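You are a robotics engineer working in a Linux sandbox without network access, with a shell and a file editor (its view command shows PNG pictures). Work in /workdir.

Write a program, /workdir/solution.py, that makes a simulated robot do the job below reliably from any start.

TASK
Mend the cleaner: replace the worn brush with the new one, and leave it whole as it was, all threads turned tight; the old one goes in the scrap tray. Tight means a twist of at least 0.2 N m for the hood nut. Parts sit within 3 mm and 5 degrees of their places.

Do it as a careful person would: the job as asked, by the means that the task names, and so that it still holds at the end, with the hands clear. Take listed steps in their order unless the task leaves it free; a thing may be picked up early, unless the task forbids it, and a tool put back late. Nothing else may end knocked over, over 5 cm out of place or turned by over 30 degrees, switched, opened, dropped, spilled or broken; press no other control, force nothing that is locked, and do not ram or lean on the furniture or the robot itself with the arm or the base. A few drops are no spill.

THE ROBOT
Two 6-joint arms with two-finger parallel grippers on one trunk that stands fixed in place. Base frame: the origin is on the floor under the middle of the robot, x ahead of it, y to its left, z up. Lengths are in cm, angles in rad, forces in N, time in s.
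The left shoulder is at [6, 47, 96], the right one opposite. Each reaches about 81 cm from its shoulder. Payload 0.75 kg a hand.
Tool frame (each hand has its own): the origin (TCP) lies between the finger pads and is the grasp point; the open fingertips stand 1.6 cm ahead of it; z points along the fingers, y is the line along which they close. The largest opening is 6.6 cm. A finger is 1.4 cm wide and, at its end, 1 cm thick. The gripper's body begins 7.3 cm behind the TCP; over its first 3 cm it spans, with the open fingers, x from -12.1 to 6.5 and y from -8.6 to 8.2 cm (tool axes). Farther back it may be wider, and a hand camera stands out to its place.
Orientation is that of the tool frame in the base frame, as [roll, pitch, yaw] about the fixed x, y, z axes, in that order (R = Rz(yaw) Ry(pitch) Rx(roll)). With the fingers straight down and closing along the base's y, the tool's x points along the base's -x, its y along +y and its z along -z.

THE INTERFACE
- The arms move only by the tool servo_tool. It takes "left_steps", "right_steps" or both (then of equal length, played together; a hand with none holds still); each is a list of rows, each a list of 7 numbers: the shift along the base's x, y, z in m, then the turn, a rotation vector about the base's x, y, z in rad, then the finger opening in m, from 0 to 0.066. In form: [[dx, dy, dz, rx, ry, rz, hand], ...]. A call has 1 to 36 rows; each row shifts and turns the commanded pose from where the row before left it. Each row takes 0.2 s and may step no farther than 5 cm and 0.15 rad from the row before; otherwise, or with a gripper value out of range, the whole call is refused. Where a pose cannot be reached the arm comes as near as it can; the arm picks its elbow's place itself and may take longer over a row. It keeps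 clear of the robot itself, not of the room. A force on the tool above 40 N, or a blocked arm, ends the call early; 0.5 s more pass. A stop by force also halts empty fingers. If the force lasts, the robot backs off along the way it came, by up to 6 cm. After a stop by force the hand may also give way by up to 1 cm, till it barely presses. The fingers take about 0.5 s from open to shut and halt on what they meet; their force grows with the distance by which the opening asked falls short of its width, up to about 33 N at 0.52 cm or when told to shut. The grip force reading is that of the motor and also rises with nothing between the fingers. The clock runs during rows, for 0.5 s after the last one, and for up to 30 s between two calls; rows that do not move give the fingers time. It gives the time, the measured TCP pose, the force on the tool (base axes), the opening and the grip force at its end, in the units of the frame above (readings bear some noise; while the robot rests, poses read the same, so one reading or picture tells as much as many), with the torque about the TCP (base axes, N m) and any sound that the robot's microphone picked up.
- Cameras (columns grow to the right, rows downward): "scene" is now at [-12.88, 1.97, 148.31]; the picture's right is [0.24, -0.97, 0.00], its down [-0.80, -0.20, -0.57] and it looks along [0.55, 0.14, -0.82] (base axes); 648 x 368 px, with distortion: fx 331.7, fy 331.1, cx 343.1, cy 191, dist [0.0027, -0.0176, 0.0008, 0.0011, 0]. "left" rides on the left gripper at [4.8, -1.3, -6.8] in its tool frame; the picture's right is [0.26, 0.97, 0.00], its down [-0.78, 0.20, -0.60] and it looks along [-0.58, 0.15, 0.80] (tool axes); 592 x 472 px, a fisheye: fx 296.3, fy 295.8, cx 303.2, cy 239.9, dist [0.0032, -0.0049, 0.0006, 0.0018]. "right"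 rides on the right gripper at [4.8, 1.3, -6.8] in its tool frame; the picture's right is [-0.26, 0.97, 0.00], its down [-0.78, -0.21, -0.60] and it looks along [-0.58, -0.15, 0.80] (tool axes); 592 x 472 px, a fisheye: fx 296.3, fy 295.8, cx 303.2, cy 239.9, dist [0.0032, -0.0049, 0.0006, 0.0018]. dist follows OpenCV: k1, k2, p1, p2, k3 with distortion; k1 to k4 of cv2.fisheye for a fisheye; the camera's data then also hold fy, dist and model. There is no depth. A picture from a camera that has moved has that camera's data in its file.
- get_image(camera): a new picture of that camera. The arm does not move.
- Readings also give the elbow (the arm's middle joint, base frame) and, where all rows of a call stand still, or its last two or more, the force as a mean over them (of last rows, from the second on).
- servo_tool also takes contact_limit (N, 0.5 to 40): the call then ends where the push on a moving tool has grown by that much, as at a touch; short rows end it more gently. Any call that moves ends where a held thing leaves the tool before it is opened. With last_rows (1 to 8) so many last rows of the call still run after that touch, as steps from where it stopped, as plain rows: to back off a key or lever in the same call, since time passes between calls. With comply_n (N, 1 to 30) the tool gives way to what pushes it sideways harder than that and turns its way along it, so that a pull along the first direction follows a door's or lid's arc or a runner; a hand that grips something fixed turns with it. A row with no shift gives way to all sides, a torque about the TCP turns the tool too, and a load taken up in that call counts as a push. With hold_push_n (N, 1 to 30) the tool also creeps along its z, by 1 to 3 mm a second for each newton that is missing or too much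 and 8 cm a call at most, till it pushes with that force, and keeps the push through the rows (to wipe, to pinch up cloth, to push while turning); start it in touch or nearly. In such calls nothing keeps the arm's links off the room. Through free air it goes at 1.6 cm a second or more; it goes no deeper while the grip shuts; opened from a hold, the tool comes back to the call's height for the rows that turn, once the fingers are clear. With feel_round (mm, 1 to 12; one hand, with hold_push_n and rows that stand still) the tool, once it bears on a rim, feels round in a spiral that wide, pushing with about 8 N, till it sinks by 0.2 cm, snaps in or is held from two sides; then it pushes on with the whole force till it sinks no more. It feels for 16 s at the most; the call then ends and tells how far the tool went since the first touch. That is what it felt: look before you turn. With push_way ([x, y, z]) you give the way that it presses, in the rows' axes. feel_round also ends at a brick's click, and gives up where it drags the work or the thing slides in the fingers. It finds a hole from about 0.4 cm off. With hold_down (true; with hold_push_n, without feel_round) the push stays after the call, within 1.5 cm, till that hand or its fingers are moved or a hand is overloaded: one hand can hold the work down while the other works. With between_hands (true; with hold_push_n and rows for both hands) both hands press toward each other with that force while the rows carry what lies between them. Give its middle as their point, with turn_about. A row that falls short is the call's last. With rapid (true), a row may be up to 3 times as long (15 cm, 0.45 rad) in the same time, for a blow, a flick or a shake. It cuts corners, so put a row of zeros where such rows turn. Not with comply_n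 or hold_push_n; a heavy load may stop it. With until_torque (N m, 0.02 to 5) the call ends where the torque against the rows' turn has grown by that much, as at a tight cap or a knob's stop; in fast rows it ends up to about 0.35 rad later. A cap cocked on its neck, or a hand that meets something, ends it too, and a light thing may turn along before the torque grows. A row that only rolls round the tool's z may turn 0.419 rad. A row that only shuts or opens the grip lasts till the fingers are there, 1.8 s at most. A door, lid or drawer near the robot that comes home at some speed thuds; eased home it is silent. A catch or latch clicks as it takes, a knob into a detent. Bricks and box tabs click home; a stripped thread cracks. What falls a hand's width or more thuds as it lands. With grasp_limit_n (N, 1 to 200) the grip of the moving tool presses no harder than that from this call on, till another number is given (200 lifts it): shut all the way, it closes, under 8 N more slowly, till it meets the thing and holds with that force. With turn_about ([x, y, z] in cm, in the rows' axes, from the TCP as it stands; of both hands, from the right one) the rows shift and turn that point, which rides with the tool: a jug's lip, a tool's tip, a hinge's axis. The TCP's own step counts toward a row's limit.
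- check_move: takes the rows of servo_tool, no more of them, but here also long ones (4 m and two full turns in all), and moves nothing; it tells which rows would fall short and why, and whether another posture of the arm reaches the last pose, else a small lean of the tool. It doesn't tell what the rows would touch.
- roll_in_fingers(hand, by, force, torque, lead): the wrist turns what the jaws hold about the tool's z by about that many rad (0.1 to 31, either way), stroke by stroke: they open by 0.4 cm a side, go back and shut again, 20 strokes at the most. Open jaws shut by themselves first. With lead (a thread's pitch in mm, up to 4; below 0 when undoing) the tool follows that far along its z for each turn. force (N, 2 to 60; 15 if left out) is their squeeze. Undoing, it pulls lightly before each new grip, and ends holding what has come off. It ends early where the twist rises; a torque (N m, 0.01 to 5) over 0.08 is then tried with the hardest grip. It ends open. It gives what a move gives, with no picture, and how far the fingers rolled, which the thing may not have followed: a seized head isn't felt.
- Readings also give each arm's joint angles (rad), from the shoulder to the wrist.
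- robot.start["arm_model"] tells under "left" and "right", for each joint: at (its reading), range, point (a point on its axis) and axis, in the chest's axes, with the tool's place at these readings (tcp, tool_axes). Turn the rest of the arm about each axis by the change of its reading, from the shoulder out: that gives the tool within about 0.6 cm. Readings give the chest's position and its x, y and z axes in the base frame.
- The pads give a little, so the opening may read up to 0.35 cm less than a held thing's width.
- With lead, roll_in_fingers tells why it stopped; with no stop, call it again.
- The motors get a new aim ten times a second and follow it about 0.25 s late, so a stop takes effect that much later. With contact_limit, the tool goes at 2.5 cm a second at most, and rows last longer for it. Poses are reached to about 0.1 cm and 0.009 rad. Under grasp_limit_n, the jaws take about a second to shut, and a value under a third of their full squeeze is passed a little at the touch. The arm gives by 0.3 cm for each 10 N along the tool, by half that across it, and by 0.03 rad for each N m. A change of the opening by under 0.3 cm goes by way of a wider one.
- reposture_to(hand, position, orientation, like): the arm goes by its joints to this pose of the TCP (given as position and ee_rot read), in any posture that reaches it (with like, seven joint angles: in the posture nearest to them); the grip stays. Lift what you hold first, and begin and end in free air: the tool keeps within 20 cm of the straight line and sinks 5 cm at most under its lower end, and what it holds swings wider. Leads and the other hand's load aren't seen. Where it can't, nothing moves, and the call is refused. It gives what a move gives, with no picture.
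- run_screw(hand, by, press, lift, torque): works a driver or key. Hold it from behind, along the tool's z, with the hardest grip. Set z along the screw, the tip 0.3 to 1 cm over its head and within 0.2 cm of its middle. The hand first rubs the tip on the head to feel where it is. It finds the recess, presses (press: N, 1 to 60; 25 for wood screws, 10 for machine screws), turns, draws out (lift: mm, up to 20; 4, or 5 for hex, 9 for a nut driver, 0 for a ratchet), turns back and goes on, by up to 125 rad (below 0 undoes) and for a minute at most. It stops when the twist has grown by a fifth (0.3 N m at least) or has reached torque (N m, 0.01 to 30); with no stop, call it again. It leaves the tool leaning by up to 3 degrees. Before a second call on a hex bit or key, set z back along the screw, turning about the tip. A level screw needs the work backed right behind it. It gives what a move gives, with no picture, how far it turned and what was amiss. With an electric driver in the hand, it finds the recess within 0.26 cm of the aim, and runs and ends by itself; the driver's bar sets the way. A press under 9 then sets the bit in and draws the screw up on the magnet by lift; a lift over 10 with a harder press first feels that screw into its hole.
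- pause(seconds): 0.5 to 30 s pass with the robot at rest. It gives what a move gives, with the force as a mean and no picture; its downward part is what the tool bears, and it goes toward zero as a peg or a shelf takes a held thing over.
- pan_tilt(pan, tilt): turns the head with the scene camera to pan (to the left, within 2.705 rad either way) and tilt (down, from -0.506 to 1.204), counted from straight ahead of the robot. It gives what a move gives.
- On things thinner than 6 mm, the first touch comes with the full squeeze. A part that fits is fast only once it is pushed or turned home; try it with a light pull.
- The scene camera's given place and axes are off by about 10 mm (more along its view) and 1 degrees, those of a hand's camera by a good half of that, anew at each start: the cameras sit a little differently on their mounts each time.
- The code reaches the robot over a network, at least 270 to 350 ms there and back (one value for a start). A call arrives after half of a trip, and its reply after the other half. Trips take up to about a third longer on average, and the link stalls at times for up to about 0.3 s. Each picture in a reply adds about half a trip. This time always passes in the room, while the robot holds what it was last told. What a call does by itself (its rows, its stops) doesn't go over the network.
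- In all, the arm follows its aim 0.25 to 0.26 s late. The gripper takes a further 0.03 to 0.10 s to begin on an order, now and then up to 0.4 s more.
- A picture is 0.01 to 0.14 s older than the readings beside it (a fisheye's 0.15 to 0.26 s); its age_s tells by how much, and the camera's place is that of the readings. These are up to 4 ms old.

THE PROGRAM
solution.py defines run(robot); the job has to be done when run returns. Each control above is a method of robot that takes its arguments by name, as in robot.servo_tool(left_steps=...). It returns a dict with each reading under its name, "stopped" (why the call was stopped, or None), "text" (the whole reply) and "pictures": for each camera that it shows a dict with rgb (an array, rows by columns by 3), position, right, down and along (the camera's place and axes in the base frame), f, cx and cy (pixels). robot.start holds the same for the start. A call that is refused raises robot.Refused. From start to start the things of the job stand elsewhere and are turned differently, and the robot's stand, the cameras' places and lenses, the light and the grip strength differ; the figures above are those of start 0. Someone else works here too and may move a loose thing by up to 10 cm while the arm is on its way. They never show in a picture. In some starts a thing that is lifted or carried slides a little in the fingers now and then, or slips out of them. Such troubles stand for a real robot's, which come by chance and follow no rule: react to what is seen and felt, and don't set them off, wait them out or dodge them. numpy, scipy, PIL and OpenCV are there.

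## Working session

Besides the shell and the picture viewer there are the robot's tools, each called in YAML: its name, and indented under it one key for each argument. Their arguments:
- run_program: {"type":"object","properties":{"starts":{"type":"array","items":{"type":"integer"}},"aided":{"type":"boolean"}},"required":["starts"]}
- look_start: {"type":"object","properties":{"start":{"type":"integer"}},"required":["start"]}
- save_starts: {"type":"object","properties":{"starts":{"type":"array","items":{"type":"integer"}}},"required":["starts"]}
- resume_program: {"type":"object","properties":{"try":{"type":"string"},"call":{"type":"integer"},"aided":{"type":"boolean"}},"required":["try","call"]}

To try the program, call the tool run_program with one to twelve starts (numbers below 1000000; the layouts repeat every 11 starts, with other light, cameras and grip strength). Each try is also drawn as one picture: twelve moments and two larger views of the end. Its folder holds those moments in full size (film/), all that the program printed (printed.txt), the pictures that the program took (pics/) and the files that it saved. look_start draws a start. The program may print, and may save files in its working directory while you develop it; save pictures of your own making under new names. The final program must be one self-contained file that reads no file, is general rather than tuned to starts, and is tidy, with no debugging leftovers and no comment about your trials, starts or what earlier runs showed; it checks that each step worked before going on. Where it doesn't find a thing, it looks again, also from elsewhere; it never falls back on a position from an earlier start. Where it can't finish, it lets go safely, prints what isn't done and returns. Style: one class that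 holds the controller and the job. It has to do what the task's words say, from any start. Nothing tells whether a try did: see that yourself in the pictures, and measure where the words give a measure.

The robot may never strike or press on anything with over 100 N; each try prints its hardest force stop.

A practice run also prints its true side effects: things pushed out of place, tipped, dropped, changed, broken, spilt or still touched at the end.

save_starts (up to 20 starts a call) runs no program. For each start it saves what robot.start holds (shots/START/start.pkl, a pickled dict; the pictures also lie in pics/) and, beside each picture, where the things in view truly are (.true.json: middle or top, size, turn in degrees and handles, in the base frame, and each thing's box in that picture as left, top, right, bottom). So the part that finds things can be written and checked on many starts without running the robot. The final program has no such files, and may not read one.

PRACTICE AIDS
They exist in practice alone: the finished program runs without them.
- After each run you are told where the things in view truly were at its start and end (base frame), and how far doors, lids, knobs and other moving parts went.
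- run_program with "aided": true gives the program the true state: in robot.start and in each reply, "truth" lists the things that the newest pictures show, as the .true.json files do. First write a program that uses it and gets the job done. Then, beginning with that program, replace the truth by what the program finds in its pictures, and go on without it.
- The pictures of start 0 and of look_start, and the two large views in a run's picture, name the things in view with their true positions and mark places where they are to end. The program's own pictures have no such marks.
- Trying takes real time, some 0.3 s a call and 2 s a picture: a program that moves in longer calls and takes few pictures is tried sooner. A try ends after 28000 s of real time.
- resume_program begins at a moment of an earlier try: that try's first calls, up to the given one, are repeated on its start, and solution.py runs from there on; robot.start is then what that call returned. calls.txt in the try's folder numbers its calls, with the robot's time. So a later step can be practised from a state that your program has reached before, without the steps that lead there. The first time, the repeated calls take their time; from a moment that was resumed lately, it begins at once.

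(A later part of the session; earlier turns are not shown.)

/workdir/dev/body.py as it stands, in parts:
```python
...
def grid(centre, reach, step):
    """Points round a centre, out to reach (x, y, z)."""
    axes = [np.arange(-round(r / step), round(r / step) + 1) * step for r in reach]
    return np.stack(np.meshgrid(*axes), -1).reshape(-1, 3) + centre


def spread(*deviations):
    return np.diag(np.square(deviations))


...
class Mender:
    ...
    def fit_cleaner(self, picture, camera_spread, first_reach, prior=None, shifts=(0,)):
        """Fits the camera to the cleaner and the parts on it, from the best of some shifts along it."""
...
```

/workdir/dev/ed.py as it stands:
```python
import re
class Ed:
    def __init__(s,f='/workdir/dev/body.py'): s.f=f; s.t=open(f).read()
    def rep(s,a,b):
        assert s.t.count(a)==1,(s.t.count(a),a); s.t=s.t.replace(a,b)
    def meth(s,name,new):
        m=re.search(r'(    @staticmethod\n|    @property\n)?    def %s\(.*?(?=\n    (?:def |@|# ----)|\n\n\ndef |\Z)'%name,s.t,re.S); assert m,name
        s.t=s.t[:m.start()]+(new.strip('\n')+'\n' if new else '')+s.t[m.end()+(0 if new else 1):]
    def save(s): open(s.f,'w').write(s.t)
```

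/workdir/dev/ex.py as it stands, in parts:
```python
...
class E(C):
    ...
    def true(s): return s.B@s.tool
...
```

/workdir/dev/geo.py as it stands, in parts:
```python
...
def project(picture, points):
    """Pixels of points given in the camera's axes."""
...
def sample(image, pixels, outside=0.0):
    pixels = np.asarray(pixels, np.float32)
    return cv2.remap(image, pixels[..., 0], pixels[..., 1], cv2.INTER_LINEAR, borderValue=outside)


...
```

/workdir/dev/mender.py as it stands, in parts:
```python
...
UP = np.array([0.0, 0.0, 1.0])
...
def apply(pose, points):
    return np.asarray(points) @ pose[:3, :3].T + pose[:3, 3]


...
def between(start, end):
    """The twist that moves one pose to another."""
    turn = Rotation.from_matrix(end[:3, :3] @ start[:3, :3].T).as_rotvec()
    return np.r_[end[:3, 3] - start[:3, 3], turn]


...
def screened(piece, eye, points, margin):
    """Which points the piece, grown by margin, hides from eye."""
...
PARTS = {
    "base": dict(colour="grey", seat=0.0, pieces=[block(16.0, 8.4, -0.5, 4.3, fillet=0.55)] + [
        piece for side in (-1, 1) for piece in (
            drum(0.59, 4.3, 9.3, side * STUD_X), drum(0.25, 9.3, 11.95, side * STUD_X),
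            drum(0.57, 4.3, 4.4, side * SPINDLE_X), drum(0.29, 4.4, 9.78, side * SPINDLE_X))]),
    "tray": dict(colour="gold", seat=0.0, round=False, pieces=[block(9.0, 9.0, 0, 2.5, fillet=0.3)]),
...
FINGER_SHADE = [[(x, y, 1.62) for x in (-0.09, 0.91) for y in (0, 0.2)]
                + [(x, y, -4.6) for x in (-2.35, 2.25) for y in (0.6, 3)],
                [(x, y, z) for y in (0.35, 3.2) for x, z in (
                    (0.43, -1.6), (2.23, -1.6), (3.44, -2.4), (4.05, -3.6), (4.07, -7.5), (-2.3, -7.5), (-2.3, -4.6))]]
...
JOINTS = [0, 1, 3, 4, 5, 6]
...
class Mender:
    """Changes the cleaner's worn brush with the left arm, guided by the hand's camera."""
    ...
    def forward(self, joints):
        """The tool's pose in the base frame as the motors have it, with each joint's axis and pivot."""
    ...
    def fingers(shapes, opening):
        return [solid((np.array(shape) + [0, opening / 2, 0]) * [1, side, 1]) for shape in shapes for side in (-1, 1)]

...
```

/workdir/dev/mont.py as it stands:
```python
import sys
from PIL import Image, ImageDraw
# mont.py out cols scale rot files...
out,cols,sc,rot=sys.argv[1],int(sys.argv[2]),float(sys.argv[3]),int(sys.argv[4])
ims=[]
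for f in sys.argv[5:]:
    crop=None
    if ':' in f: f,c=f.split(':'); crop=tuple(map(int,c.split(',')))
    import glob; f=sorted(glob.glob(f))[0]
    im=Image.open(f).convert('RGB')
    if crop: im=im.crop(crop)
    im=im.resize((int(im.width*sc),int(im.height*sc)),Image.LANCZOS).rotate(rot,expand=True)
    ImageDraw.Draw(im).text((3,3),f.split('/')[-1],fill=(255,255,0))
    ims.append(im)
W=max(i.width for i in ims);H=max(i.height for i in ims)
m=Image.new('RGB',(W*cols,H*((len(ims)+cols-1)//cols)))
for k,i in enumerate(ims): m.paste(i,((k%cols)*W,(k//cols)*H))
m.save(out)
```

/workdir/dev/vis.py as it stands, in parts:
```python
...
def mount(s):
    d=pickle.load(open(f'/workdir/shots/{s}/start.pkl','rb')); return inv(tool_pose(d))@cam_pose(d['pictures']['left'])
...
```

```bash
cd /workdir && python3 - <<'E'
import json,glob
for s in range(11):
    T={}
    for f in glob.glob(f'shots/{s}/pics/*.true.json'):
        for t in json.load(open(f))['things']: T[t['name']]=t
    print(s,[(n[:10],t['size'],t.get('top',[0,0,0])[2] or t['yaw']) for n,t in sorted(T.items()) if n.split()[0] in('scrap','new','brush','hood','splash','leaflet')])
E
cat > dev/b2.py <<'E'
import sys,pickle; sys.path.insert(0,'/workdir/dev')
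from mender import *
np.set_printoptions(precision=2,suppress=True,linewidth=220)
def load(f):
    rec,k=pickle.load(open(f,'rb')); m=Mender.__new__(Mender); m.__dict__.update(k); out=[]
    for r in rec:
        if not r['last']: continue
        R=r['r']; q=np.array(R['left_joint angles'])[JOINTS]; T,a,p=m.forward(q); w=apply(T,-19.97*UP)
        tau=np.r_[np.cross(a[:3],w-p[:3])@R.get('left_mean force',R['left_force'])/100,a[3:]@R['left_moment']]
        J=np.c_[np.cross(a,T[:3,3]-p),a].T
        c=r['cmds']; way=np.sign(c[-2]-c[-1])
        out.append(dict(q=q,T=T,J=J,tau=tau,aim=r['aim'],way=way,goal=c[-1],q0=r['q0'],w=w,p=p,a=a,n=len(c),rows=r['rows'],text=R['text']))
    return m,out
if __name__=='__main__':
  m,out=load(sys.argv[1])
  for i,o in enumerate(out[:int(sys.argv[2])]):
    b=between(o['aim'],o['T']); print(i,o['n'],'r %.1f'%norm(o['w']-o['p'][1]),'b',b[:3],(b[3:]*1e3).round(0),'err',between(m.forward(o['goal'])[0],o['T'])[:3],'way',o['way'].astype(int),'tau',o['tau'])
E
python3 dev/b2.py runs/019_start7/rec.pkl 57
```

```text
0 [('brush hood', [14.6, 5.2, 6.1], -135.0), ('hood nut', [2.5, 2.5, 1.4], -135.0), ('leaflet', [42.0, 19.3, 26.5], -142.0), ('new brush', [3.0, 3.0, 4.6], 24.0), ('scrap', [8.4, 8.4], 74.4), ('scrap tray', [9.0, 9.0, 2.5], -135.0), ('splash gua', [13.4, 3.2, 0.8], -135.0)]
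1 [('brush hood', [14.6, 5.2, 6.1], -135.0), ('hood nut', [2.5, 2.5, 1.4], -135.0), ('new brush', [3.0, 3.0, 4.6], 53.0), ('scrap', [8.4, 8.4], 74.4), ('scrap tray', [9.0, 9.0, 2.5], -135.0), ('splash gua', [13.4, 3.2, 0.8], -135.0)]
2 [('brush hood', [14.6, 5.2, 6.1], -135.0), ('hood nut', [2.5, 2.5, 1.4], -135.0), ('new brush', [3.0, 3.0, 4.6], -133.0), ('scrap', [8.4, 8.4], 74.6), ('scrap tray', [9.0, 9.0, 2.5], 5.0), ('splash gua', [13.4, 3.2, 0.8], -135.0)]
3 [('brush hood', [14.6, 5.2, 6.1], -135.0), ('hood nut', [2.5, 2.5, 1.4], -135.0), ('leaflet', [42.0, 19.3, 26.5], -118.0), ('new brush', [3.0, 3.0, 4.6], -99.0), ('scrap', [8.4, 8.4], 74.8), ('scrap tray', [9.0, 9.0, 2.5], 154.0), ('splash gua', [13.4, 3.2, 0.8], -135.0)]
4 [('brush hood', [14.6, 5.2, 6.1], -135.0), ('hood nut', [2.5, 2.5, 1.4], -135.0), ('new brush', [3.0, 3.0, 4.6], 1.0), ('scrap', [8.4, 8.4], 74.4), ('scrap tray', [9.0, 9.0, 2.5], -135.0), ('splash gua', [13.4, 3.2, 0.8], -135.0)]
5 [('brush hood', [14.6, 5.2, 6.1], -135.0), ('hood nut', [2.5, 2.5, 1.4], -135.0), ('new brush', [3.0, 3.0, 4.6], 62.0), ('scrap', [8.4, 8.4], 74.4), ('scrap tray', [9.0, 9.0, 2.5], -135.0), ('splash gua', [13.4, 3.2, 0.8], -135.0)]
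6 [('brush hood', [14.6, 5.2, 6.1], -135.0), ('hood nut', [2.5, 2.5, 1.4], -135.0), ('leaflet', [42.0, 19.3, 26.5], -125.0), ('new brush', [3.0, 3.0, 4.6], 60.0), ('scrap', [8.4, 8.4], 74.4), ('scrap tray', [9.0, 9.0, 2.5], -135.0), ('splash gua', [13.4, 3.2, 0.8], -135.0)]
7 [('brush hood', [14.6, 5.2, 6.1], -135.0), ('hood nut', [2.5, 2.5, 1.4], -135.0), ('new brush', [3.0, 3.0, 4.6], 52.0), ('scrap', [8.4, 8.4], 74.6), ('scrap tray', [9.0, 9.0, 2.5], -134.0), ('splash gua', [13.4, 3.2, 0.8], -135.0)]
8 [('brush hood', [14.6, 5.2, 6.1], -135.0), ('hood nut', [2.5, 2.5, 1.4], -135.0), ('new brush', [3.0, 3.0, 4.6], -131.0), ('scrap', [8.4, 8.4], 74.4), ('scrap tray', [9.0, 9.0, 2.5], 110.0), ('splash gua', [13.4, 3.2, 0.8], -135.0)]
9 [('brush hood', [14.6, 5.2, 6.1], -135.0), ('hood nut', [2.5, 2.5, 1.4], -135.0), ('leaflet', [42.0, 19.3, 26.5], -143.0), ('new brush', [3.0, 3.0, 4.6], -85.0), ('scrap', [8.4, 8.4], 74.4), ('scrap tray', [9.0, 9.0, 2.5], -135.0), ('splash gua', [13.4, 3.2, 0.8], -135.0)]
10 [('brush hood', [14.6, 5.2, 6.1], -135.0), ('hood nut', [2.5, 2.5, 1.4], -135.0), ('leaflet', [42.0, 19.3, 26.5], -144.0), ('new brush', [3.0, 3.0, 4.6], 62.0), ('scrap', [8.4, 8.4], 74.6), ('scrap tray', [9.0, 9.0, 2.5], -162.0), ('splash gua', [13.4, 3.2, 0.8], -135.0)]
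0 27 r 59.0 b [-0.35  0.03 -1.04] [14. 24. -4.] err [-0.35  0.03 -1.04] way [ 1  1 -1  1 -1  0] tau [ 0.35 -1.21  0.82  0.01 -0.21 -0.  ]
1 8 r 59.0 b [-0.11  0.03 -0.98] [11. 15.  1.] err [ 0.23 -0.    0.06] way [-1  1 -1 -1 -1  1] tau [ 0.12 -1.2   0.32 -0.13 -0.26 -0.  ]
2 7 r 59.0 b [-0.25  0.04 -0.97] [12. 21. -2.] err [-0.02  0.01  0.04] way [ 0  1 -1  1  1 -1] tau [ 0.2  -0.97  0.21  0.01  0.09 -0.01]
3 7 r 59.0 b [-0.11  0.07 -0.96] [ 9. 17. -2.] err [0.12 0.03 0.04] way [1 0 0 0 0 1] tau [-0.07 -0.37  0.42  0.03 -0.01 -0.04]
4 7 r 59.0 b [-0.19  0.07 -1.06] [12. 21. -2.] err [ 0.    0.03 -0.08] way [1 0 0 0 0 1] tau [-0.   -0.35 -0.97  0.01  0.25  0.03]
5 7 r 59.0 b [-0.15  0.14 -1.26] [15. 20.  1.] err [ 0.04  0.08 -0.26] way [0 0 0 0 1 1] tau [ 0.12  0.58 -0.71  0.06  0.23  0.01]
6 9 r 59.1 b [-0.08  0.16 -1.98] [24. 29.  1.] err [ 0.1   0.08 -0.89] way [ 1 -1 -1  1  1 -1] tau [-0.27  2.25 -0.03  0.02  0.02  0.  ]
7 8 r 59.0 b [-0.11  0.19 -2.31] [16. 37.  4.] err [ 0.04  0.09 -0.96] way [-1 -1  1  1 -1 -1] tau [-0.62  2.55 -0.52  0.09  0.19 -0.  ]
8 8 r 59.1 b [-0.04  0.19 -0.95] [11. 23.  0.] err [0.1  0.06 0.69] way [ 1  1 -1 -1 -1  0] tau [-0.02 -1.63  0.68  0.05 -0.26 -0.01]
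9 8 r 59.0 b [-0.18  0.16 -1.31] [15. 25.  2.] err [-0.07  0.01  0.12] way [ 1  1  1 -1 -1  1] tau [-0.31 -0.75  0.91 -0.1  -0.23 -0.01]
10 7 r 58.9 b [-0.28  0.2  -1.83] [20. 32.  3.] err [-0.15  0.05 -0.44] way [-1  1  1  0 -1 -1] tau [ 0.14  0.26  0.92 -0.09 -0.24 -0.  ]
11 7 r 59.0 b [-0.2   0.13 -1.42] [16. 29. -1.] err [-0.03 -0.03  0.11] way [ 0 -1  1  0 -1 -1] tau [ 0.38 -0.3   0.93 -0.03 -0.24 -0.02]
12 7 r 58.9 b [-0.36  0.17 -1.94] [19. 36.  4.] err [-0.18  0.01 -0.44] way [-1  1  1  0 -1  1] tau [ 0.32  1.23  0.53  0.05 -0.04  0.03]
13 9 r 59.0 b [-0.17  0.15 -2.05] [22. 31. -1.] err [ 0.07 -0.01 -0.42] way [ 0 -1 -1  0  1 -1] tau [-0.16  1.54  0.86  0.12 -0.2   0.01]
14 8 r 58.9 b [-0.22  0.05 -2.19] [13. 35.  3.] err [-0.   -0.1  -0.44] way [-1 -1  0  1 -1 -1] tau [-0.05  2.62 -0.41  0.1   0.22  0.03]
15 9 r 58.9 b [-0.2   0.12 -1.11] [10. 20. -1.] err [ 0.02 -0.    0.77] way [ 0  1 -1 -1 -1 -1] tau [-0.36 -0.81  0.38  0.09 -0.25  0.01]
16 8 r 58.9 b [-0.24  0.17 -1.6 ] [13. 28.  0.] err [-0.03  0.05  0.05] way [ 1  1 -1  0 -1  1] tau [-0.01  0.38  0.7  -0.06 -0.24  0.02]
17 8 r 59.0 b [-0.08  0.17 -1.77] [14. 22.  3.] err [ 0.14  0.03 -0.13] way [ 0  1 -1 -1 -1  1] tau [ 0.31  1.39  0.13 -0.1  -0.28 -0.  ]
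18 8 r 59.0 b [-0.25  0.08 -1.48] [13. 29.  4.] err [-0.07 -0.07  0.2 ] way [-1 -1 -1  1  1 -1] tau [-0.17 -0.2   0.75  0.12 -0.25  0.04]
19 8 r 59.0 b [-0.18  0.25 -1.5 ] [17. 27.  3.] err [0.02 0.13 0.12] way [ 1  1 -1 -1 -1  0] tau [-0.42 -0.02  1.13 -0.1  -0.28 -0.  ]
20 9 r 59.2 b [-0.25 -0.04 -2.39] [17. 46.  2.] err [-0.06 -0.21 -0.81] way [-1 -1  1  1  1 -1] tau [ 0.14  2.54  1.1   0.09 -0.07  0.  ]
21 17 r 45.9 b [-0.17  0.03 -0.77] [15. 10. -0.] err [ 0.04 -0.07  1.05] way [ 1 -1  1 -1 -1  1] tau [ 0.4   0.94 -0.59 -0.12 -0.04 -0.01]
22 12 r 43.3 b [-0.33  0.29 -0.71] [17. 14.  1.] err [-0.13  0.21  0.79] way [-1  1  1  1 -1 -1] tau [ 0.09 -0.51  1.51 -0.1  -0.28 -0.03]
23 8 r 43.2 b [-0.16  0.23 -0.8 ] [12. 14.  2.] err [0.08 0.09 0.47] way [-1  1  0  1 -1 -1] tau [-0.03  1.19 -0.64 -0.05  0.01 -0.04]
24 7 r 43.2 b [-0.19  0.26 -0.83] [14. 15.  3.] err [0.03 0.09 0.3 ] way [ 0  1 -1  1  0 -1] tau [ 0.17  0.24  0.7  -0.11 -0.24 -0.06]
25 7 r 43.3 b [-0.33  0.32 -0.9 ] [16. 21. -0.] err [-0.12  0.12  0.14] way [-1  1 -1  1  0 -1] tau [-0.24  0.08  0.17 -0.05  0.06 -0.01]
26 7 r 43.2 b [-0.23  0.33 -0.96] [17. 20.  1.] err [0.01 0.1  0.04] way [ 1  0  1  0 -1  1] tau [ 0.18  2.   -0.03  0.11 -0.19  0.06]
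27 12 r 45.7 b [-0.32  0.18 -1.07] [19. 21.  2.] err [-0.08 -0.08 -0.08] way [ 1 -1 -1  0  1  1] tau [ 0.04  0.9  -0.17  0.1   0.25  0.02]
28 29 r 59.2 b [-0.15  0.04 -1.75] [23. 27. -2.] err [ 0.11 -0.2  -0.74] way [-1  1 -1  0  1  0] tau [ 0.53  1.65 -0.02 -0.14  0.09  0.03]
29 8 r 59.0 b [-0.13  0.03 -0.93] [10. 14.  6.] err [ 0.1  -0.15  0.31] way [-1  1 -1  1 -1  1] tau [ 0.39 -0.14  0.08  0.11 -0.25 -0.01]
30 8 r 58.9 b [-0.29  0.15 -1.29] [15. 23.  5.] err [-0.09  0.02 -0.14] way [-1  1  1 -1 -1 -1] tau [ 0.24 -0.88  0.72 -0.12 -0.1   0.  ]
31 7 r 59.0 b [-0.17  0.3  -1.47] [21. 23.  3.] err [ 0.06  0.16 -0.28] way [ 1 -1  1 -1 -1  0] tau [-0.11  0.22  0.93 -0.02 -0.22 -0.03]
32 7 r 59.0 b [-0.17  0.14 -1.48] [14. 23.  4.] err [ 0.04 -0.05 -0.21] way [ 0 -1  1  1 -1  0] tau [ 0.28  0.99 -0.58 -0.05  0.21  0.04]
33 7 r 59.0 b [-0.2   0.29 -1.76] [21. 26.  4.] err [ 0.    0.12 -0.43] way [ 1 -1  1 -1  1  0] tau [ 0.13  1.42  0.62 -0.01 -0.18 -0.01]
34 9 r 59.2 b [-0.07  0.09 -1.82] [18. 30.  4.] err [ 0.13 -0.12 -0.36] way [ 0 -1 -1  1  1  0] tau [ 0.13  1.8  -0.51  0.08  0.22  0.06]
35 13 r 58.9 b [-0.14  0.31 -1.58] [10. 30.  1.] err [ 0.02  0.14 -0.01] way [-1 -1  1 -1  1 -1] tau [-0.05  0.66 -0.35 -0.12  0.27  0.  ]
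36 11 r 57.0 b [-0.44  0.11 -1.2 ] [ 9. 28.  2.] err [-0.28 -0.1   0.37] way [ 1  1  1 -1 -1  1] tau [ 0.22 -0.55  0.48 -0.01  0.06  0.02]
37 7 r 56.9 b [-0.32  0.16 -1.43] [10. 25.  1.] err [-0.08 -0.02  0.03] way [ 0  1  0 -1 -1  1] tau [-0.36  1.11 -1.02 -0.12  0.25 -0.02]
38 7 r 56.9 b [-0.5   0.16 -1.48] [11. 30.  0.] err [-0.23 -0.02 -0.02] way [ 0  1 -1 -1  1  1] tau [-0.29  0.2   1.34 -0.06 -0.28 -0.02]
39 7 r 56.9 b [-0.5   0.19 -1.31] [13. 31.  4.] err [-0.17  0.02  0.15] way [ 0  1 -1 -1  1  1] tau [-0.22 -0.4   1.18 -0.12 -0.26 -0.03]
40 7 r 57.0 b [-0.31  0.03 -1.28] [ 8. 21.  1.] err [ 0.07 -0.15  0.13] way [-1  1 -1  0 -1 -1] tau [ 0.47  0.06 -0.94 -0.11  0.23 -0.02]
41 12 r 59.0 b [-0.23  0.08 -1.14] [10. 23.  1.] err [ 0.13 -0.05  0.23] way [ 0  1 -1 -1  1  1] tau [ 0.31 -0.58  0.   -0.15  0.18  0.02]
42 14 r 50.3 b [-0.18  0.01 -1.12] [14. 22. -2.] err [ 0.14 -0.11  0.19] way [ 1 -1  1  0 -1  1] tau [-0.37  1.6  -0.05 -0.09 -0.02 -0.02]
43 12 r 48.0 b [-0.38  0.1  -0.78] [13. 18.  1.] err [-0.1   0.02  0.47] way [-1  1  1  1 -1  0] tau [-0.21 -0.19 -0.1   0.05  0.16  0.06]
44 7 r 47.9 b [-0.3   0.07 -0.95] [10. 19. -1.] err [ 0.01 -0.01  0.16] way [-1  1  1  1 -1 -1] tau [ 0.37  1.53 -0.02  0.02 -0.23 -0.01]
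45 7 r 47.9 b [-0.37  0.17 -0.96] [13. 19. -1.] err [-0.07  0.09  0.1 ] way [ 0  1 -1  0  1  1] tau [-0.04  0.34 -0.15  0.03 -0.01  0.  ]
46 7 r 47.9 b [-0.5   0.22 -1.07] [17. 27. -0.] err [-0.17  0.11 -0.04] way [ 0  1 -1  1  0 -1] tau [ 0.14  0.18  0.96  0.02 -0.22  0.  ]
47 7 r 47.9 b [-0.3   0.14 -0.98] [ 9. 21.  4.] err [ 0.08 -0.01  0.06] way [ 1  0 -1  1 -1  1] tau [ 0.22  0.86  0.56  0.05 -0.27  0.01]
48 12 r 50.2 b [-0.19  0.12 -1.25] [16. 25.  1.] err [ 0.16 -0.02 -0.23] way [ 0 -1 -1 -1  1 -1] tau [-0.26  1.27 -0.49  0.02  0.24 -0.03]
49 26 r 59.0 b [-0.16  0.13 -1.81] [12. 28.  2.] err [ 0.15 -0.   -0.72] way [-1  1 -1  1  1  0] tau [-0.26  0.95  0.25  0.07 -0.11 -0.01]
50 9 r 58.9 b [-0.25  0.23 -1.01] [13. 19.  1.] err [0.01 0.09 0.29] way [ 1  1 -1 -1 -1  1] tau [ 0.23 -1.53  0.78 -0.1  -0.17  0.01]
51 8 r 58.9 b [-0.25  0.16 -1.67] [11. 22.  1.] err [ 0.01 -0.01 -0.45] way [ 0  1 -1  1 -1  1] tau [-0.37  1.04  0.44  0.12 -0.29  0.01]
52 8 r 59.0 b [-0.28  0.12 -1.74] [12. 26.  4.] err [-0.03 -0.04 -0.38] way [ 1 -1 -1  0  1  1] tau [-0.28  1.92 -0.34  0.11  0.21 -0.04]
53 8 r 59.0 b [-0.3   0.22 -1.62] [14. 26.  5.] err [-0.04  0.07 -0.15] way [-1 -1 -1  0  1 -1] tau [ 0.12  0.51  0.37  0.09 -0.28  0.01]
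54 8 r 59.0 b [-0.25  0.14 -1.27] [11. 22. -2.] err [ 0.03 -0.03  0.24] way [ 0 -1 -1  0  1 -1] tau [ 0.25  0.39 -0.81  0.1   0.28  0.02]
55 9 r 59.0 b [-0.26  0.16 -2.15] [16. 32.  2.] err [ 0.01  0.   -0.71] way [ 0 -1  1  0  1  1] tau [-0.28  2.59 -0.36  0.1   0.22 -0.03]
56 26 r 53.7 b [-0.15  0.07 -1.38] [22. 16. -1.] err [ 0.12 -0.1   0.27] way [ 1 -1  1 -1 -1  0] tau [ 0.05  1.19  0.46 -0.13 -0.22  0.01]
```

```bash
cd /workdir && cat > dev/b3.py <<'E'
from b2 import *
def design(o):
    J=o['J']; w=o['w']-o['p'][1]; r=np.hypot(*w[:2])
    # b = cart bias + J(-GIVE*tau + sag*gravity)
    g2=r/59; fore=np.hypot(*(o['w']-o['p'][2])[:2])/30
    return np.c_[np.eye(6),J*o['tau'],J[:,1]*g2,J[:,2]*fore,J[:,4]]
W=np.array([1,1,1,20,20,20.])
for f in sys.argv[1:]:
    m,out=load(f)
    A=np.vstack([design(o)*W[:,None] for o in out]); b=np.concatenate([between(o['aim'],o['T'])*W for o in out])
    x=np.linalg.lstsq(np.r_[A,np.eye(A.shape[1])*np.r_[[.3]*3,[6]*3,[0]*6,[1]*3]],np.r_[b,np.zeros(A.shape[1])],rcond=None)[0]
    res=((b-A@x).reshape(-1,6))
    print('cart',x[:3],x[3:6]*1e3,'give',x[6:12]*1e3,'sag',x[12:]*1e3); print('res std',res.std(0))
    print('blocks'); print(res[:len(res)//14*14].reshape(-1,14,6).mean(1))
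    print('autocorr',[np.corrcoef(res[1:,i],res[:-1,i])[0,1].round(2) for i in range(6)])
    for j in range(6):
        for name,sel in(('long',lambda o:abs(o['goal'][j]-o['q0'][j])>0.025),('short',lambda o:abs(o['goal'][j]-o['q0'][j])<=0.025)):
            t=[[o['tau'][j] for o in out if o['way'][j]==s and sel(o)] for s in(1,-1)]
            print(j,name,*['%d: %.2f+-%.2f'%(len(a),np.mean(a),np.std(a)) for a in t if a],end=' | ')
        print()
E
cd dev && python3 b3.py ../runs/019_start7/rec.pkl ../runs/019_start10/rec.pkl; python3 - <<'E'
import pickle
rec,k=pickle.load(open('/workdir/runs/019_start7/rec.pkl','rb')); print(rec[5]['r']['text'])
E
```

```text
cart [-0.1   0.11  0.1 ] [2.44 3.71 1.64] give [ 0.76  4.42  4.66 12.59 11.17 -4.5 ] sag [22.71  3.52 -3.48]
res std [0.07 0.1  0.14 0.05 0.07 0.04]
blocks
[[ 0.04 -0.07 -0.06 -0.01  0.06 -0.03]
 [ 0.02 -0.04 -0.07 -0.01  0.02  0.  ]
 [ 0.02 -0.04 -0.03  0.03 -0.01  0.02]
 [-0.01 -0.05 -0.02 -0.   -0.03 -0.01]
 [ 0.   -0.06  0.05  0.01 -0.01  0.  ]
 [ 0.02  0.09  0.01  0.01 -0.03  0.01]
 [-0.02  0.05  0.03 -0.02  0.01  0.02]
 [-0.08  0.12  0.09 -0.01 -0.01 -0.01]]
autocorr [np.float64(0.24), np.float64(0.53), np.float64(0.17), np.float64(-0.09), np.float64(0.13), np.float64(0.05)]
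0 long 7: 0.07+-0.25 9: -0.10+-0.33 | 0 short 28: 0.04+-0.22 28: 0.08+-0.19 | 
1 long 30: 0.05+-0.97 21: 1.74+-0.72 | 1 short 34: 0.28+-0.62 21: 0.71+-0.98 | 
2 long 12: 0.12+-0.53 15: -0.10+-0.43 | 2 short 30: 0.32+-0.66 46: 0.31+-0.62 | 
3 long | 3 short 46: 0.02+-0.08 37: -0.06+-0.08 | 
4 long 16: 0.13+-0.17 20: -0.06+-0.17 | 4 short 28: 0.01+-0.20 41: -0.10+-0.19 | 
5 long 5: -0.01+-0.01 6: -0.00+-0.02 | 5 short 39: 0.00+-0.02 36: -0.00+-0.02 | 
cart [-0.04  0.04  0.02] [4.16 5.97 2.32] give [ 0.53  4.96  4.3   9.64  7.82 -8.9 ] sag [19.1   8.56 -7.88]
res std [0.09 0.08 0.14 0.05 0.08 0.05]
blocks
[[ 0.03 -0.01 -0.04  0.01  0.01 -0.01]
 [ 0.02  0.02  0.01 -0.01 -0.03  0.01]
 [ 0.08  0.01  0.05  0.01  0.03 -0.01]
 [ 0.02  0.05 -0.04 -0.01  0.02  0.  ]
 [ 0.01  0.08 -0.03  0.03  0.05 -0.01]
 [ 0.    0.01 -0.    0.02  0.05 -0.01]
 [-0.02 -0.04  0.02 -0.03 -0.07  0.02]
 [-0.14 -0.12  0.02 -0.03 -0.06  0.01]]
autocorr [np.float64(0.23), np.float64(0.38), np.float64(-0.05), np.float64(0.0), np.float64(0.24), np.float64(-0.09)]
0 long 7: 0.05+-0.17 9: -0.05+-0.20 | 0 short 37: 0.02+-0.31 39: -0.01+-0.29 | 
1 long 26: 0.32+-0.72 22: 1.36+-0.79 | 1 short 41: 0.20+-0.75 20: 0.70+-0.84 | 
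2 long 13: 0.24+-0.64 15: 0.23+-0.58 | 2 short 33: 0.32+-0.58 44: 0.41+-0.59 | 
3 long | 3 short 37: 0.05+-0.07 30: -0.03+-0.06 | 
4 long 17: -0.03+-0.18 22: -0.06+-0.16 | 4 short 28: -0.01+-0.18 42: -0.09+-0.18 | 
5 long 5: 0.01+-0.02 6: 0.00+-0.02 | 5 short 33: 0.01+-0.02 50: 0.01+-0.03 | 
t: 21.7
left_position: [51.45, 11.32, 88.67]
left_ee_rot: [-3.129, 0.003, -2.353]
left_force: [11.0, -8.9, 2.1]
left_moment: [0.1, 0.22, 0.01]
left_finger_gap: 4.0
left_finger_force: 0.0
left_joint angles: [0.665, 0.929, 0.0, 0.66, -0.002, 1.541, 1.452]
left_elbow: [28.05, 30.07, 109.21]
right_position: [24.96, -24.94, 107.39]
right_ee_rot: [-3.128, -0.012, 3.14]
right_force: [2.0, 2.6, 1.9]
right_moment: [-0.05, 0.11, -0.01]
right_finger_gap: 6.6
right_finger_force: 0.1
right_joint angles: [0.86, -0.211, 0.0, 1.754, 0.002, 1.62, 0.859]
right_elbow: [5.68, -47.63, 126.68]
left joints allow a turn about the tool's z of: [4.363, -1.571]
chest position: [0.04, 0.01, 96.06]
chest axes: [[1.0, 0.0, 0.0], [0.0, 1.0, 0.0], [0.0, 0.0, 1.0]]
head pan, tilt: [0.597, 0.941]
```

```bash
cd /workdir && python3 dev/mont.py /tmp/m.png 2 0.95 0 runs/018_start0/ov/0{093,099,102,138}.jpg
```

```text
(no output)
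```

View /tmp/m.png

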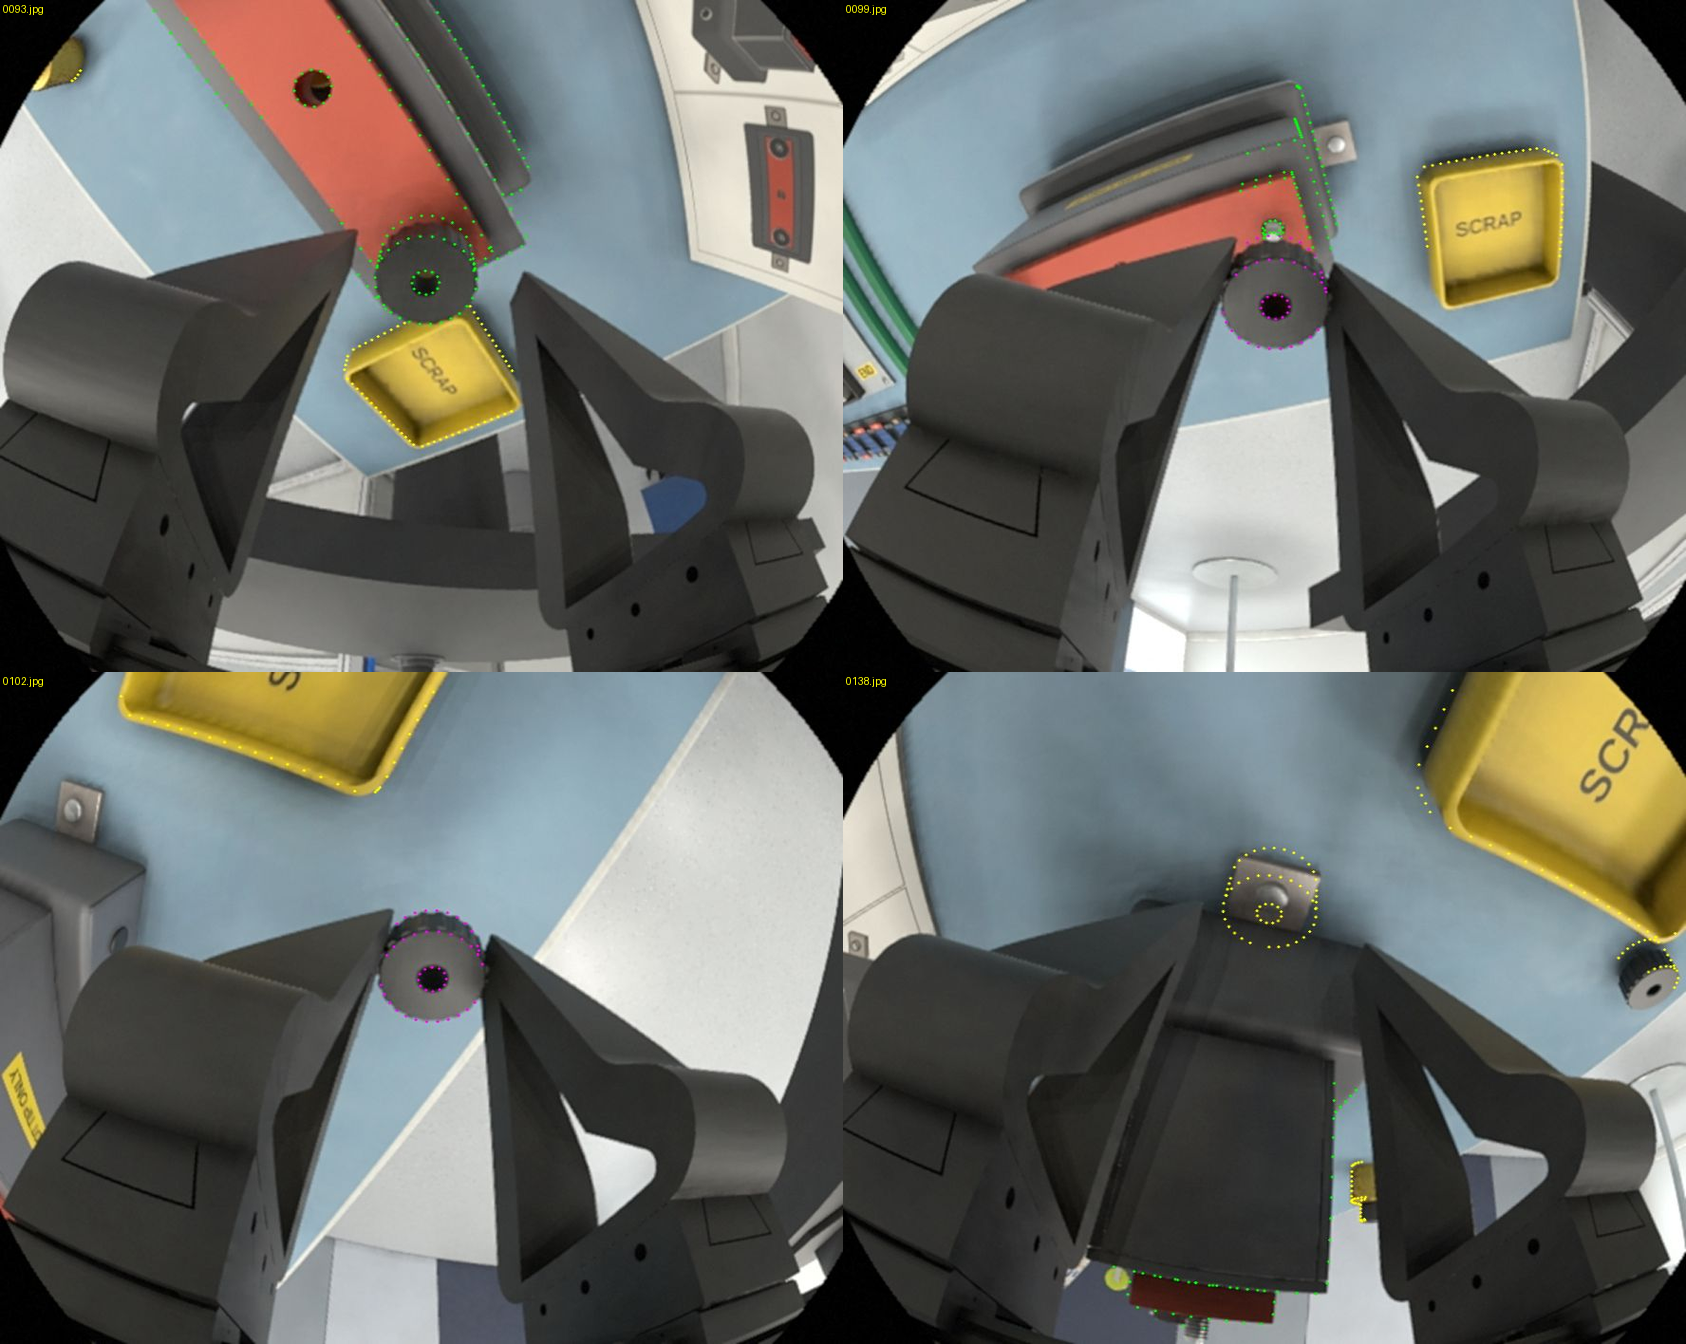

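```bash
cd /workdir && cat > dev/off.py <<'E'
import sys,pickle,glob; sys.path.insert(0,'/workdir/dev')
from mender import *
from dbg import overlay,xyz
def load(f,cls=Mender):
    d=pickle.load(open(f,'rb')); m=cls.__new__(cls); pic=d.pop('pic'); pic['rgb']=cv2.imdecode(d.pop('png'),1); pic['tone']=np.sqrt(pic['rgb'].astype(np.float32)/255+.01)
    th=[SimpleNamespace(**{**t,**PARTS[t['kind']]}) for t in d['things']]; held=[t for t,h in zip(th,d['held']) if h]
    m.__dict__.update(d); m.things=th; m.held=held[0] if held else None
    m.base,m.hood,m.guard,m.bridge=th[:4]; m.nuts=th[4:6]; m.brushes=th[6:8]; m.new_brush,m.tray=th[8:10]
    for t in th:
        if not hasattr(t,'prior'): t.prior=t.pose
    return m,pic
E
cat > /tmp/sh.py <<'E'
import sys; sys.path.insert(0,'/workdir/dev')
from off import *
import mender
SH=[[(x, y, 1.62) for x in (-0.09, 0.91) for y in (0, 0.2)] + [(x, y, -4.6) for x in (-2.35, 2.25) for y in (0.6, 3)],
    [(x, y, z) for y in (0.7, 3.0) for x, z in ((0.4, -1.9), (1.5, -1.9), (2.3, -2.4), (2.8, -3.2), (3.0, -4.2), (3.0, -7.5), (-2.3, -7.5), (-2.3, -4.6))]]
ims=[]
for f in('0008','0006','0099','0010'):
    m,p=load(f'/workdir/runs/018_start0/ov/{f}.pkl'); im=(255*(p['rgb'][...,::-1]/255.)**.6).astype(np.uint8).copy()
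    for S,col in((FINGER_SHADE,(0,0,255)),(SH,(0,255,0))):
        mask=np.zeros(im.shape[:2],np.uint8)
        v,u=np.indices(mask.shape); x=(u-p['cx'])/p['f']; y=(v-p['cy'])/p['fy']; t=np.hypot(x,y)+1e-9
        R=np.stack([np.sin(t)*x/t,np.sin(t)*y/t,np.cos(t)],-1).reshape(-1,3)*30
        for pc in m.fingers(S,m.reading['left_finger_gap']): mask|=screened(pc,m.mount[:3,3],apply(m.mount,R),.1).reshape(mask.shape)
        cv2.drawContours(im,cv2.findContours(mask,cv2.RETR_LIST,cv2.CHAIN_APPROX_NONE)[0],-1,col,1)
    ims.append(im)
cv2.imwrite('/tmp/m.png',cv2.resize(np.vstack([np.hstack(ims[:2]),np.hstack(ims[2:])]),None,fx=1.2,fy=1.2))
E
python3 /tmp/sh.py
```

```text
(no output)
```

View /tmp/m.png

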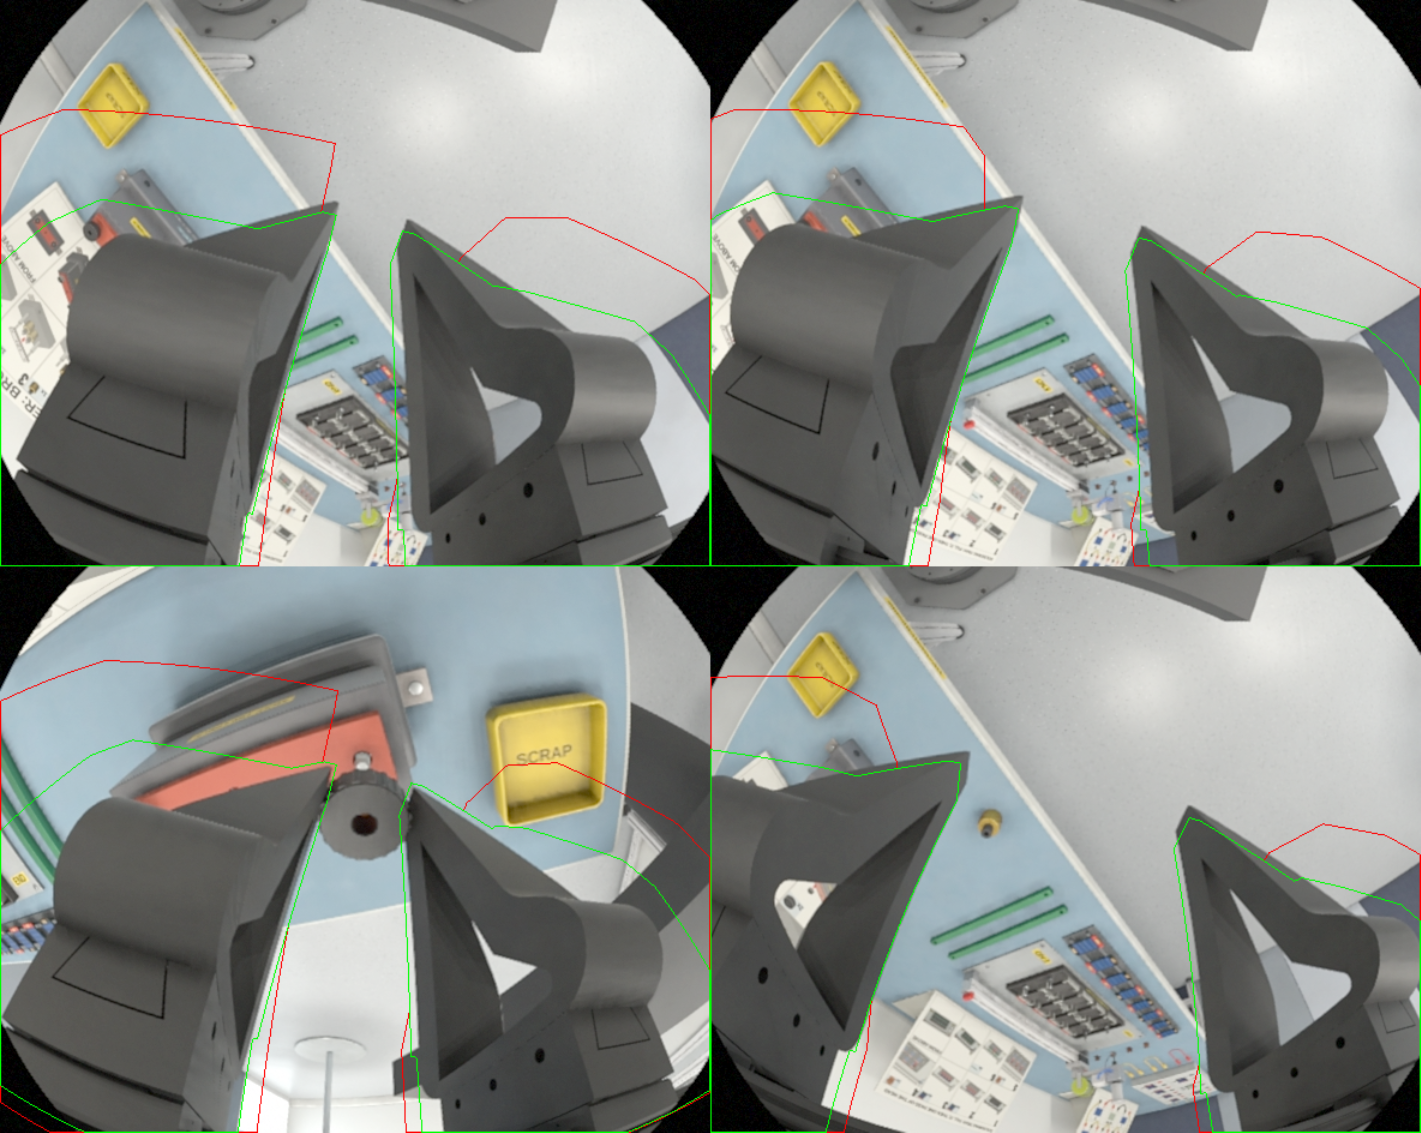

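```bash
cd /workdir && python3 - <<'E'
import sys; sys.path.insert(0,'/workdir/dev')
from ed import Ed
e=Ed('/tmp/sh.py')
e.rep("for y in (0.7, 3.0) for x, z in ((0.4, -1.9), (1.5, -1.9), (2.3, -2.4), (2.8, -3.2), (3.0, -4.2), (3.0, -7.5), (-2.3, -7.5), (-2.3, -4.6))","for y in (0.6, 2.8) for x, z in ((1.5, -2.6), (2.2, -3.0), (2.65, -3.8), (2.75, -7.5), (-2.3, -7.5), (-2.3, -4.6))")
e.rep("im=(255*","m.mount=load('/workdir/runs/018_start0/ov/0099.pkl')[0].mount; im=(255*"); e.rep("((FINGER_SHADE,(0,0,255)),(SH,(0,255,0)))","((SH,(0,255,0)),)"); e.rep("fx=1.2,fy=1.2","fx=1,fy=1"); e.save()
E
python3 /tmp/sh.py; python3 - <<'E'
import sys; sys.path.insert(0,'/workdir/dev')
from off import *
m,p=load('/workdir/runs/018_start0/ov/0138.pkl'); m.fit_cleaner(p,spread(.1,.1,.1,.004,.004,.004),5)
xs,ys=np.meshgrid(np.arange(-12,-7,.02),np.arange(-2.5,2.5,.02)); P=np.stack([xs,ys,0*xs+.2],-1)
im=sample(p['rgb'],project(p,apply(inv(p['pose']),P)))[...,::-1].copy()
for k in range(5): cv2.line(im,(50*k,0),(50*k,250),(0,255,0)); cv2.line(im,(0,50*k+25),(250,50*k+25),(0,255,0))
a=cv2.imread('/tmp/m.png'); a[:250,:250]=im; cv2.imwrite('/tmp/m.png',a)
E
```

```text
(no output)
```

View /tmp/m.png

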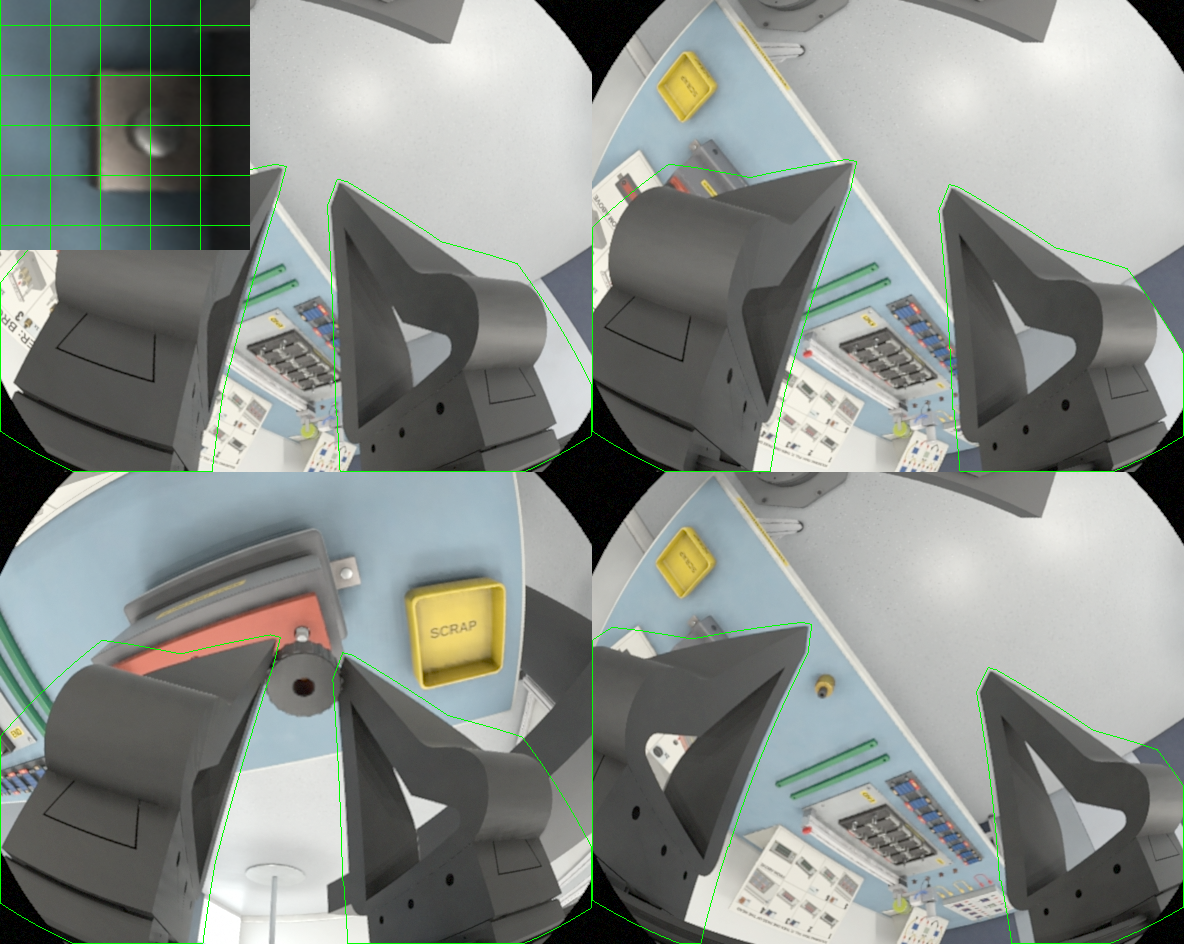

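```bash
cd /workdir/dev && cat > b4.py <<'E'
from b2 import *
from scipy.optimize import minimize
D=[load(f) for f in('../runs/019_start7/rec.pkl','../runs/019_start10/rec.pkl')]
def run(p,show=False):
    sc,sr,ll,ls,qb,qr,qs,qf,qd=np.exp(p); tot=0; E=[]
    for m,out in D:
        x=np.r_[np.zeros(6),np.array([0,20,5,0,-3,0])*1e-3,FRICTION]; P=spread(*[.1]*3,*[.004]*3,.002,.006,.005,.004,.006,.002,*(.3*FRICTION))
        for o in out:
            J=o['J']; load=np.ones(6); load[1]=np.hypot(*(o['w']-o['p'][1])[:2])/59; tr=np.abs(o['goal']-o['q0']); d=norm(J[:3]@(o['goal']-o['q0']))
            P=P+spread(*[qb+qd*d]*3,*[qr]*3,*(qs*tr*[1,1,1,1,1,0]),*(qf*FRICTION))
            H=np.c_[np.eye(6),J*load,-J*o['way']]; e=between(o['aim'],o['T'])-H@x-J@(o['way']*FRICTION)
            lo=FRICTION*np.where(tr>2*FRICTION,ll,ls); S=H@P@H.T+spread(*[sc]*3,*[sr]*3)+J@spread(*lo)@J.T
            K=P@H.T@inv(S); x=x+K@e; P=P-K@H@P; tot+=e@inv(S)@e+np.linalg.slogdet(S)[1]; E.append(np.r_[e[:3],d>1.5])
        if show: print(x[:3],x[3:]*1e3)
    if show: E=np.array(E); print('long',E[E[:,3]>0].std(0),'short',E[E[:,3]==0].std(0))
    return tot
p=np.log([.07,.003,.25,.8,.015,.0005,.01,.02,.003]); print(run(p,True))
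r=minimize(run,p,method='Powell',options=dict(maxfev=500)); print(np.exp(r.x).round(5).tolist(),run(r.x,True))
E
OMP_NUM_THREADS=1 python3 b4.py
```

```text
[-0.02  0.2   0.18] [-1.3  -1.35  2.26  1.04 26.22  7.38 -0.19 -0.17 -0.04  2.5  15.09  4.35  3.11  4.28  2.32]
[-0.17 -0.09  0.1 ] [ 2.12  1.29  2.49 -0.36 24.37  9.24 -0.04 -7.63  0.2   2.13 15.95  4.26  3.61  4.06  2.45]
long [0.08 0.09 0.31 0.  ] short [0.09 0.08 0.3  0.  ]
-8836.705694013785
[-0.07  0.15  0.11] [-0.57  0.1   0.9  -0.5  22.46  7.58 -0.51  0.28  0.13  2.89 12.87  4.43  2.88  4.43  2.15]
[-0.16 -0.1   0.06] [ 2.16  0.07  2.38 -0.51 23.34  8.22  0.48 -4.52  0.31  2.3  13.37  4.23  3.58  4.26  2.2 ]
long [0.08 0.09 0.3  0.  ] short [0.08 0.07 0.26 0.  ]
[0.03548, 0.00144, 0.45035, 0.30529, 0.01273, 0.00031, 0.0, 0.00753, 0.00041] -9793.020319802983
```

```bash
cd /workdir/dev && cat > b5.py <<'E'
from b2 import *
import matplotlib; matplotlib.use('Agg'); import matplotlib.pyplot as plt
fig,ax=plt.subplots(2,4,figsize=(18,9))
for k,f in enumerate(('../runs/019_start7/rec.pkl','../runs/019_start10/rec.pkl')):
    m,out=load(f); X=[]
    for o in out:
        ext=np.hypot(*(o['w']-o['p'][1])[:2])/59
        # z of wrist relative to the unled command, in mrad of q2
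        wa=apply(o['aim'],-19.97*UP); wg=apply(m.forward(o['goal'])[0],-19.97*UP); w0=apply(m.forward(o['q0'])[0],-19.97*UP)
        X.append([(wg-w0)[2],(o['w']-wa)[2]/ext/.059+25*ext,o['way'][1],o['way'][2],ext,o['tau'][1],(o['w']-w0)[2],(o['w']-wg)[2]])
    X=np.array(X)
    ax[k,0].scatter(np.clip(X[:,0],-5,5),X[:,1],c=X[:,2]+.4*X[:,3],cmap='jet'); ax[k,0].grid()
    s=np.abs(X[:,0])<1.3
    ax[k,1].scatter(X[s,0],X[s,6],c=X[s,2]+.4*X[s,3],cmap='jet'); ax[k,1].grid(); ax[k,1].plot([-1,1],[-1,1])
    ax[k,2].scatter(X[:,4],X[:,1],c=np.sign(X[:,0])*np.minimum(np.abs(X[:,0]),2),cmap='jet'); ax[k,2].grid()
    ax[k,3].scatter(X[:,5],X[:,1],c=X[:,4],cmap='jet'); ax[k,3].grid()
plt.tight_layout(); plt.savefig('/tmp/m.png',dpi=80)
E
python3 b5.py
```

```text
Traceback (most recent call last):
  File "/workdir/dev/b5.py", line 2, in <module>
    import matplotlib; matplotlib.use('Agg'); import matplotlib.pyplot as plt
    ^^^^^^^^^^^^^^^^^
ModuleNotFoundError: No module named 'matplotlib'
```

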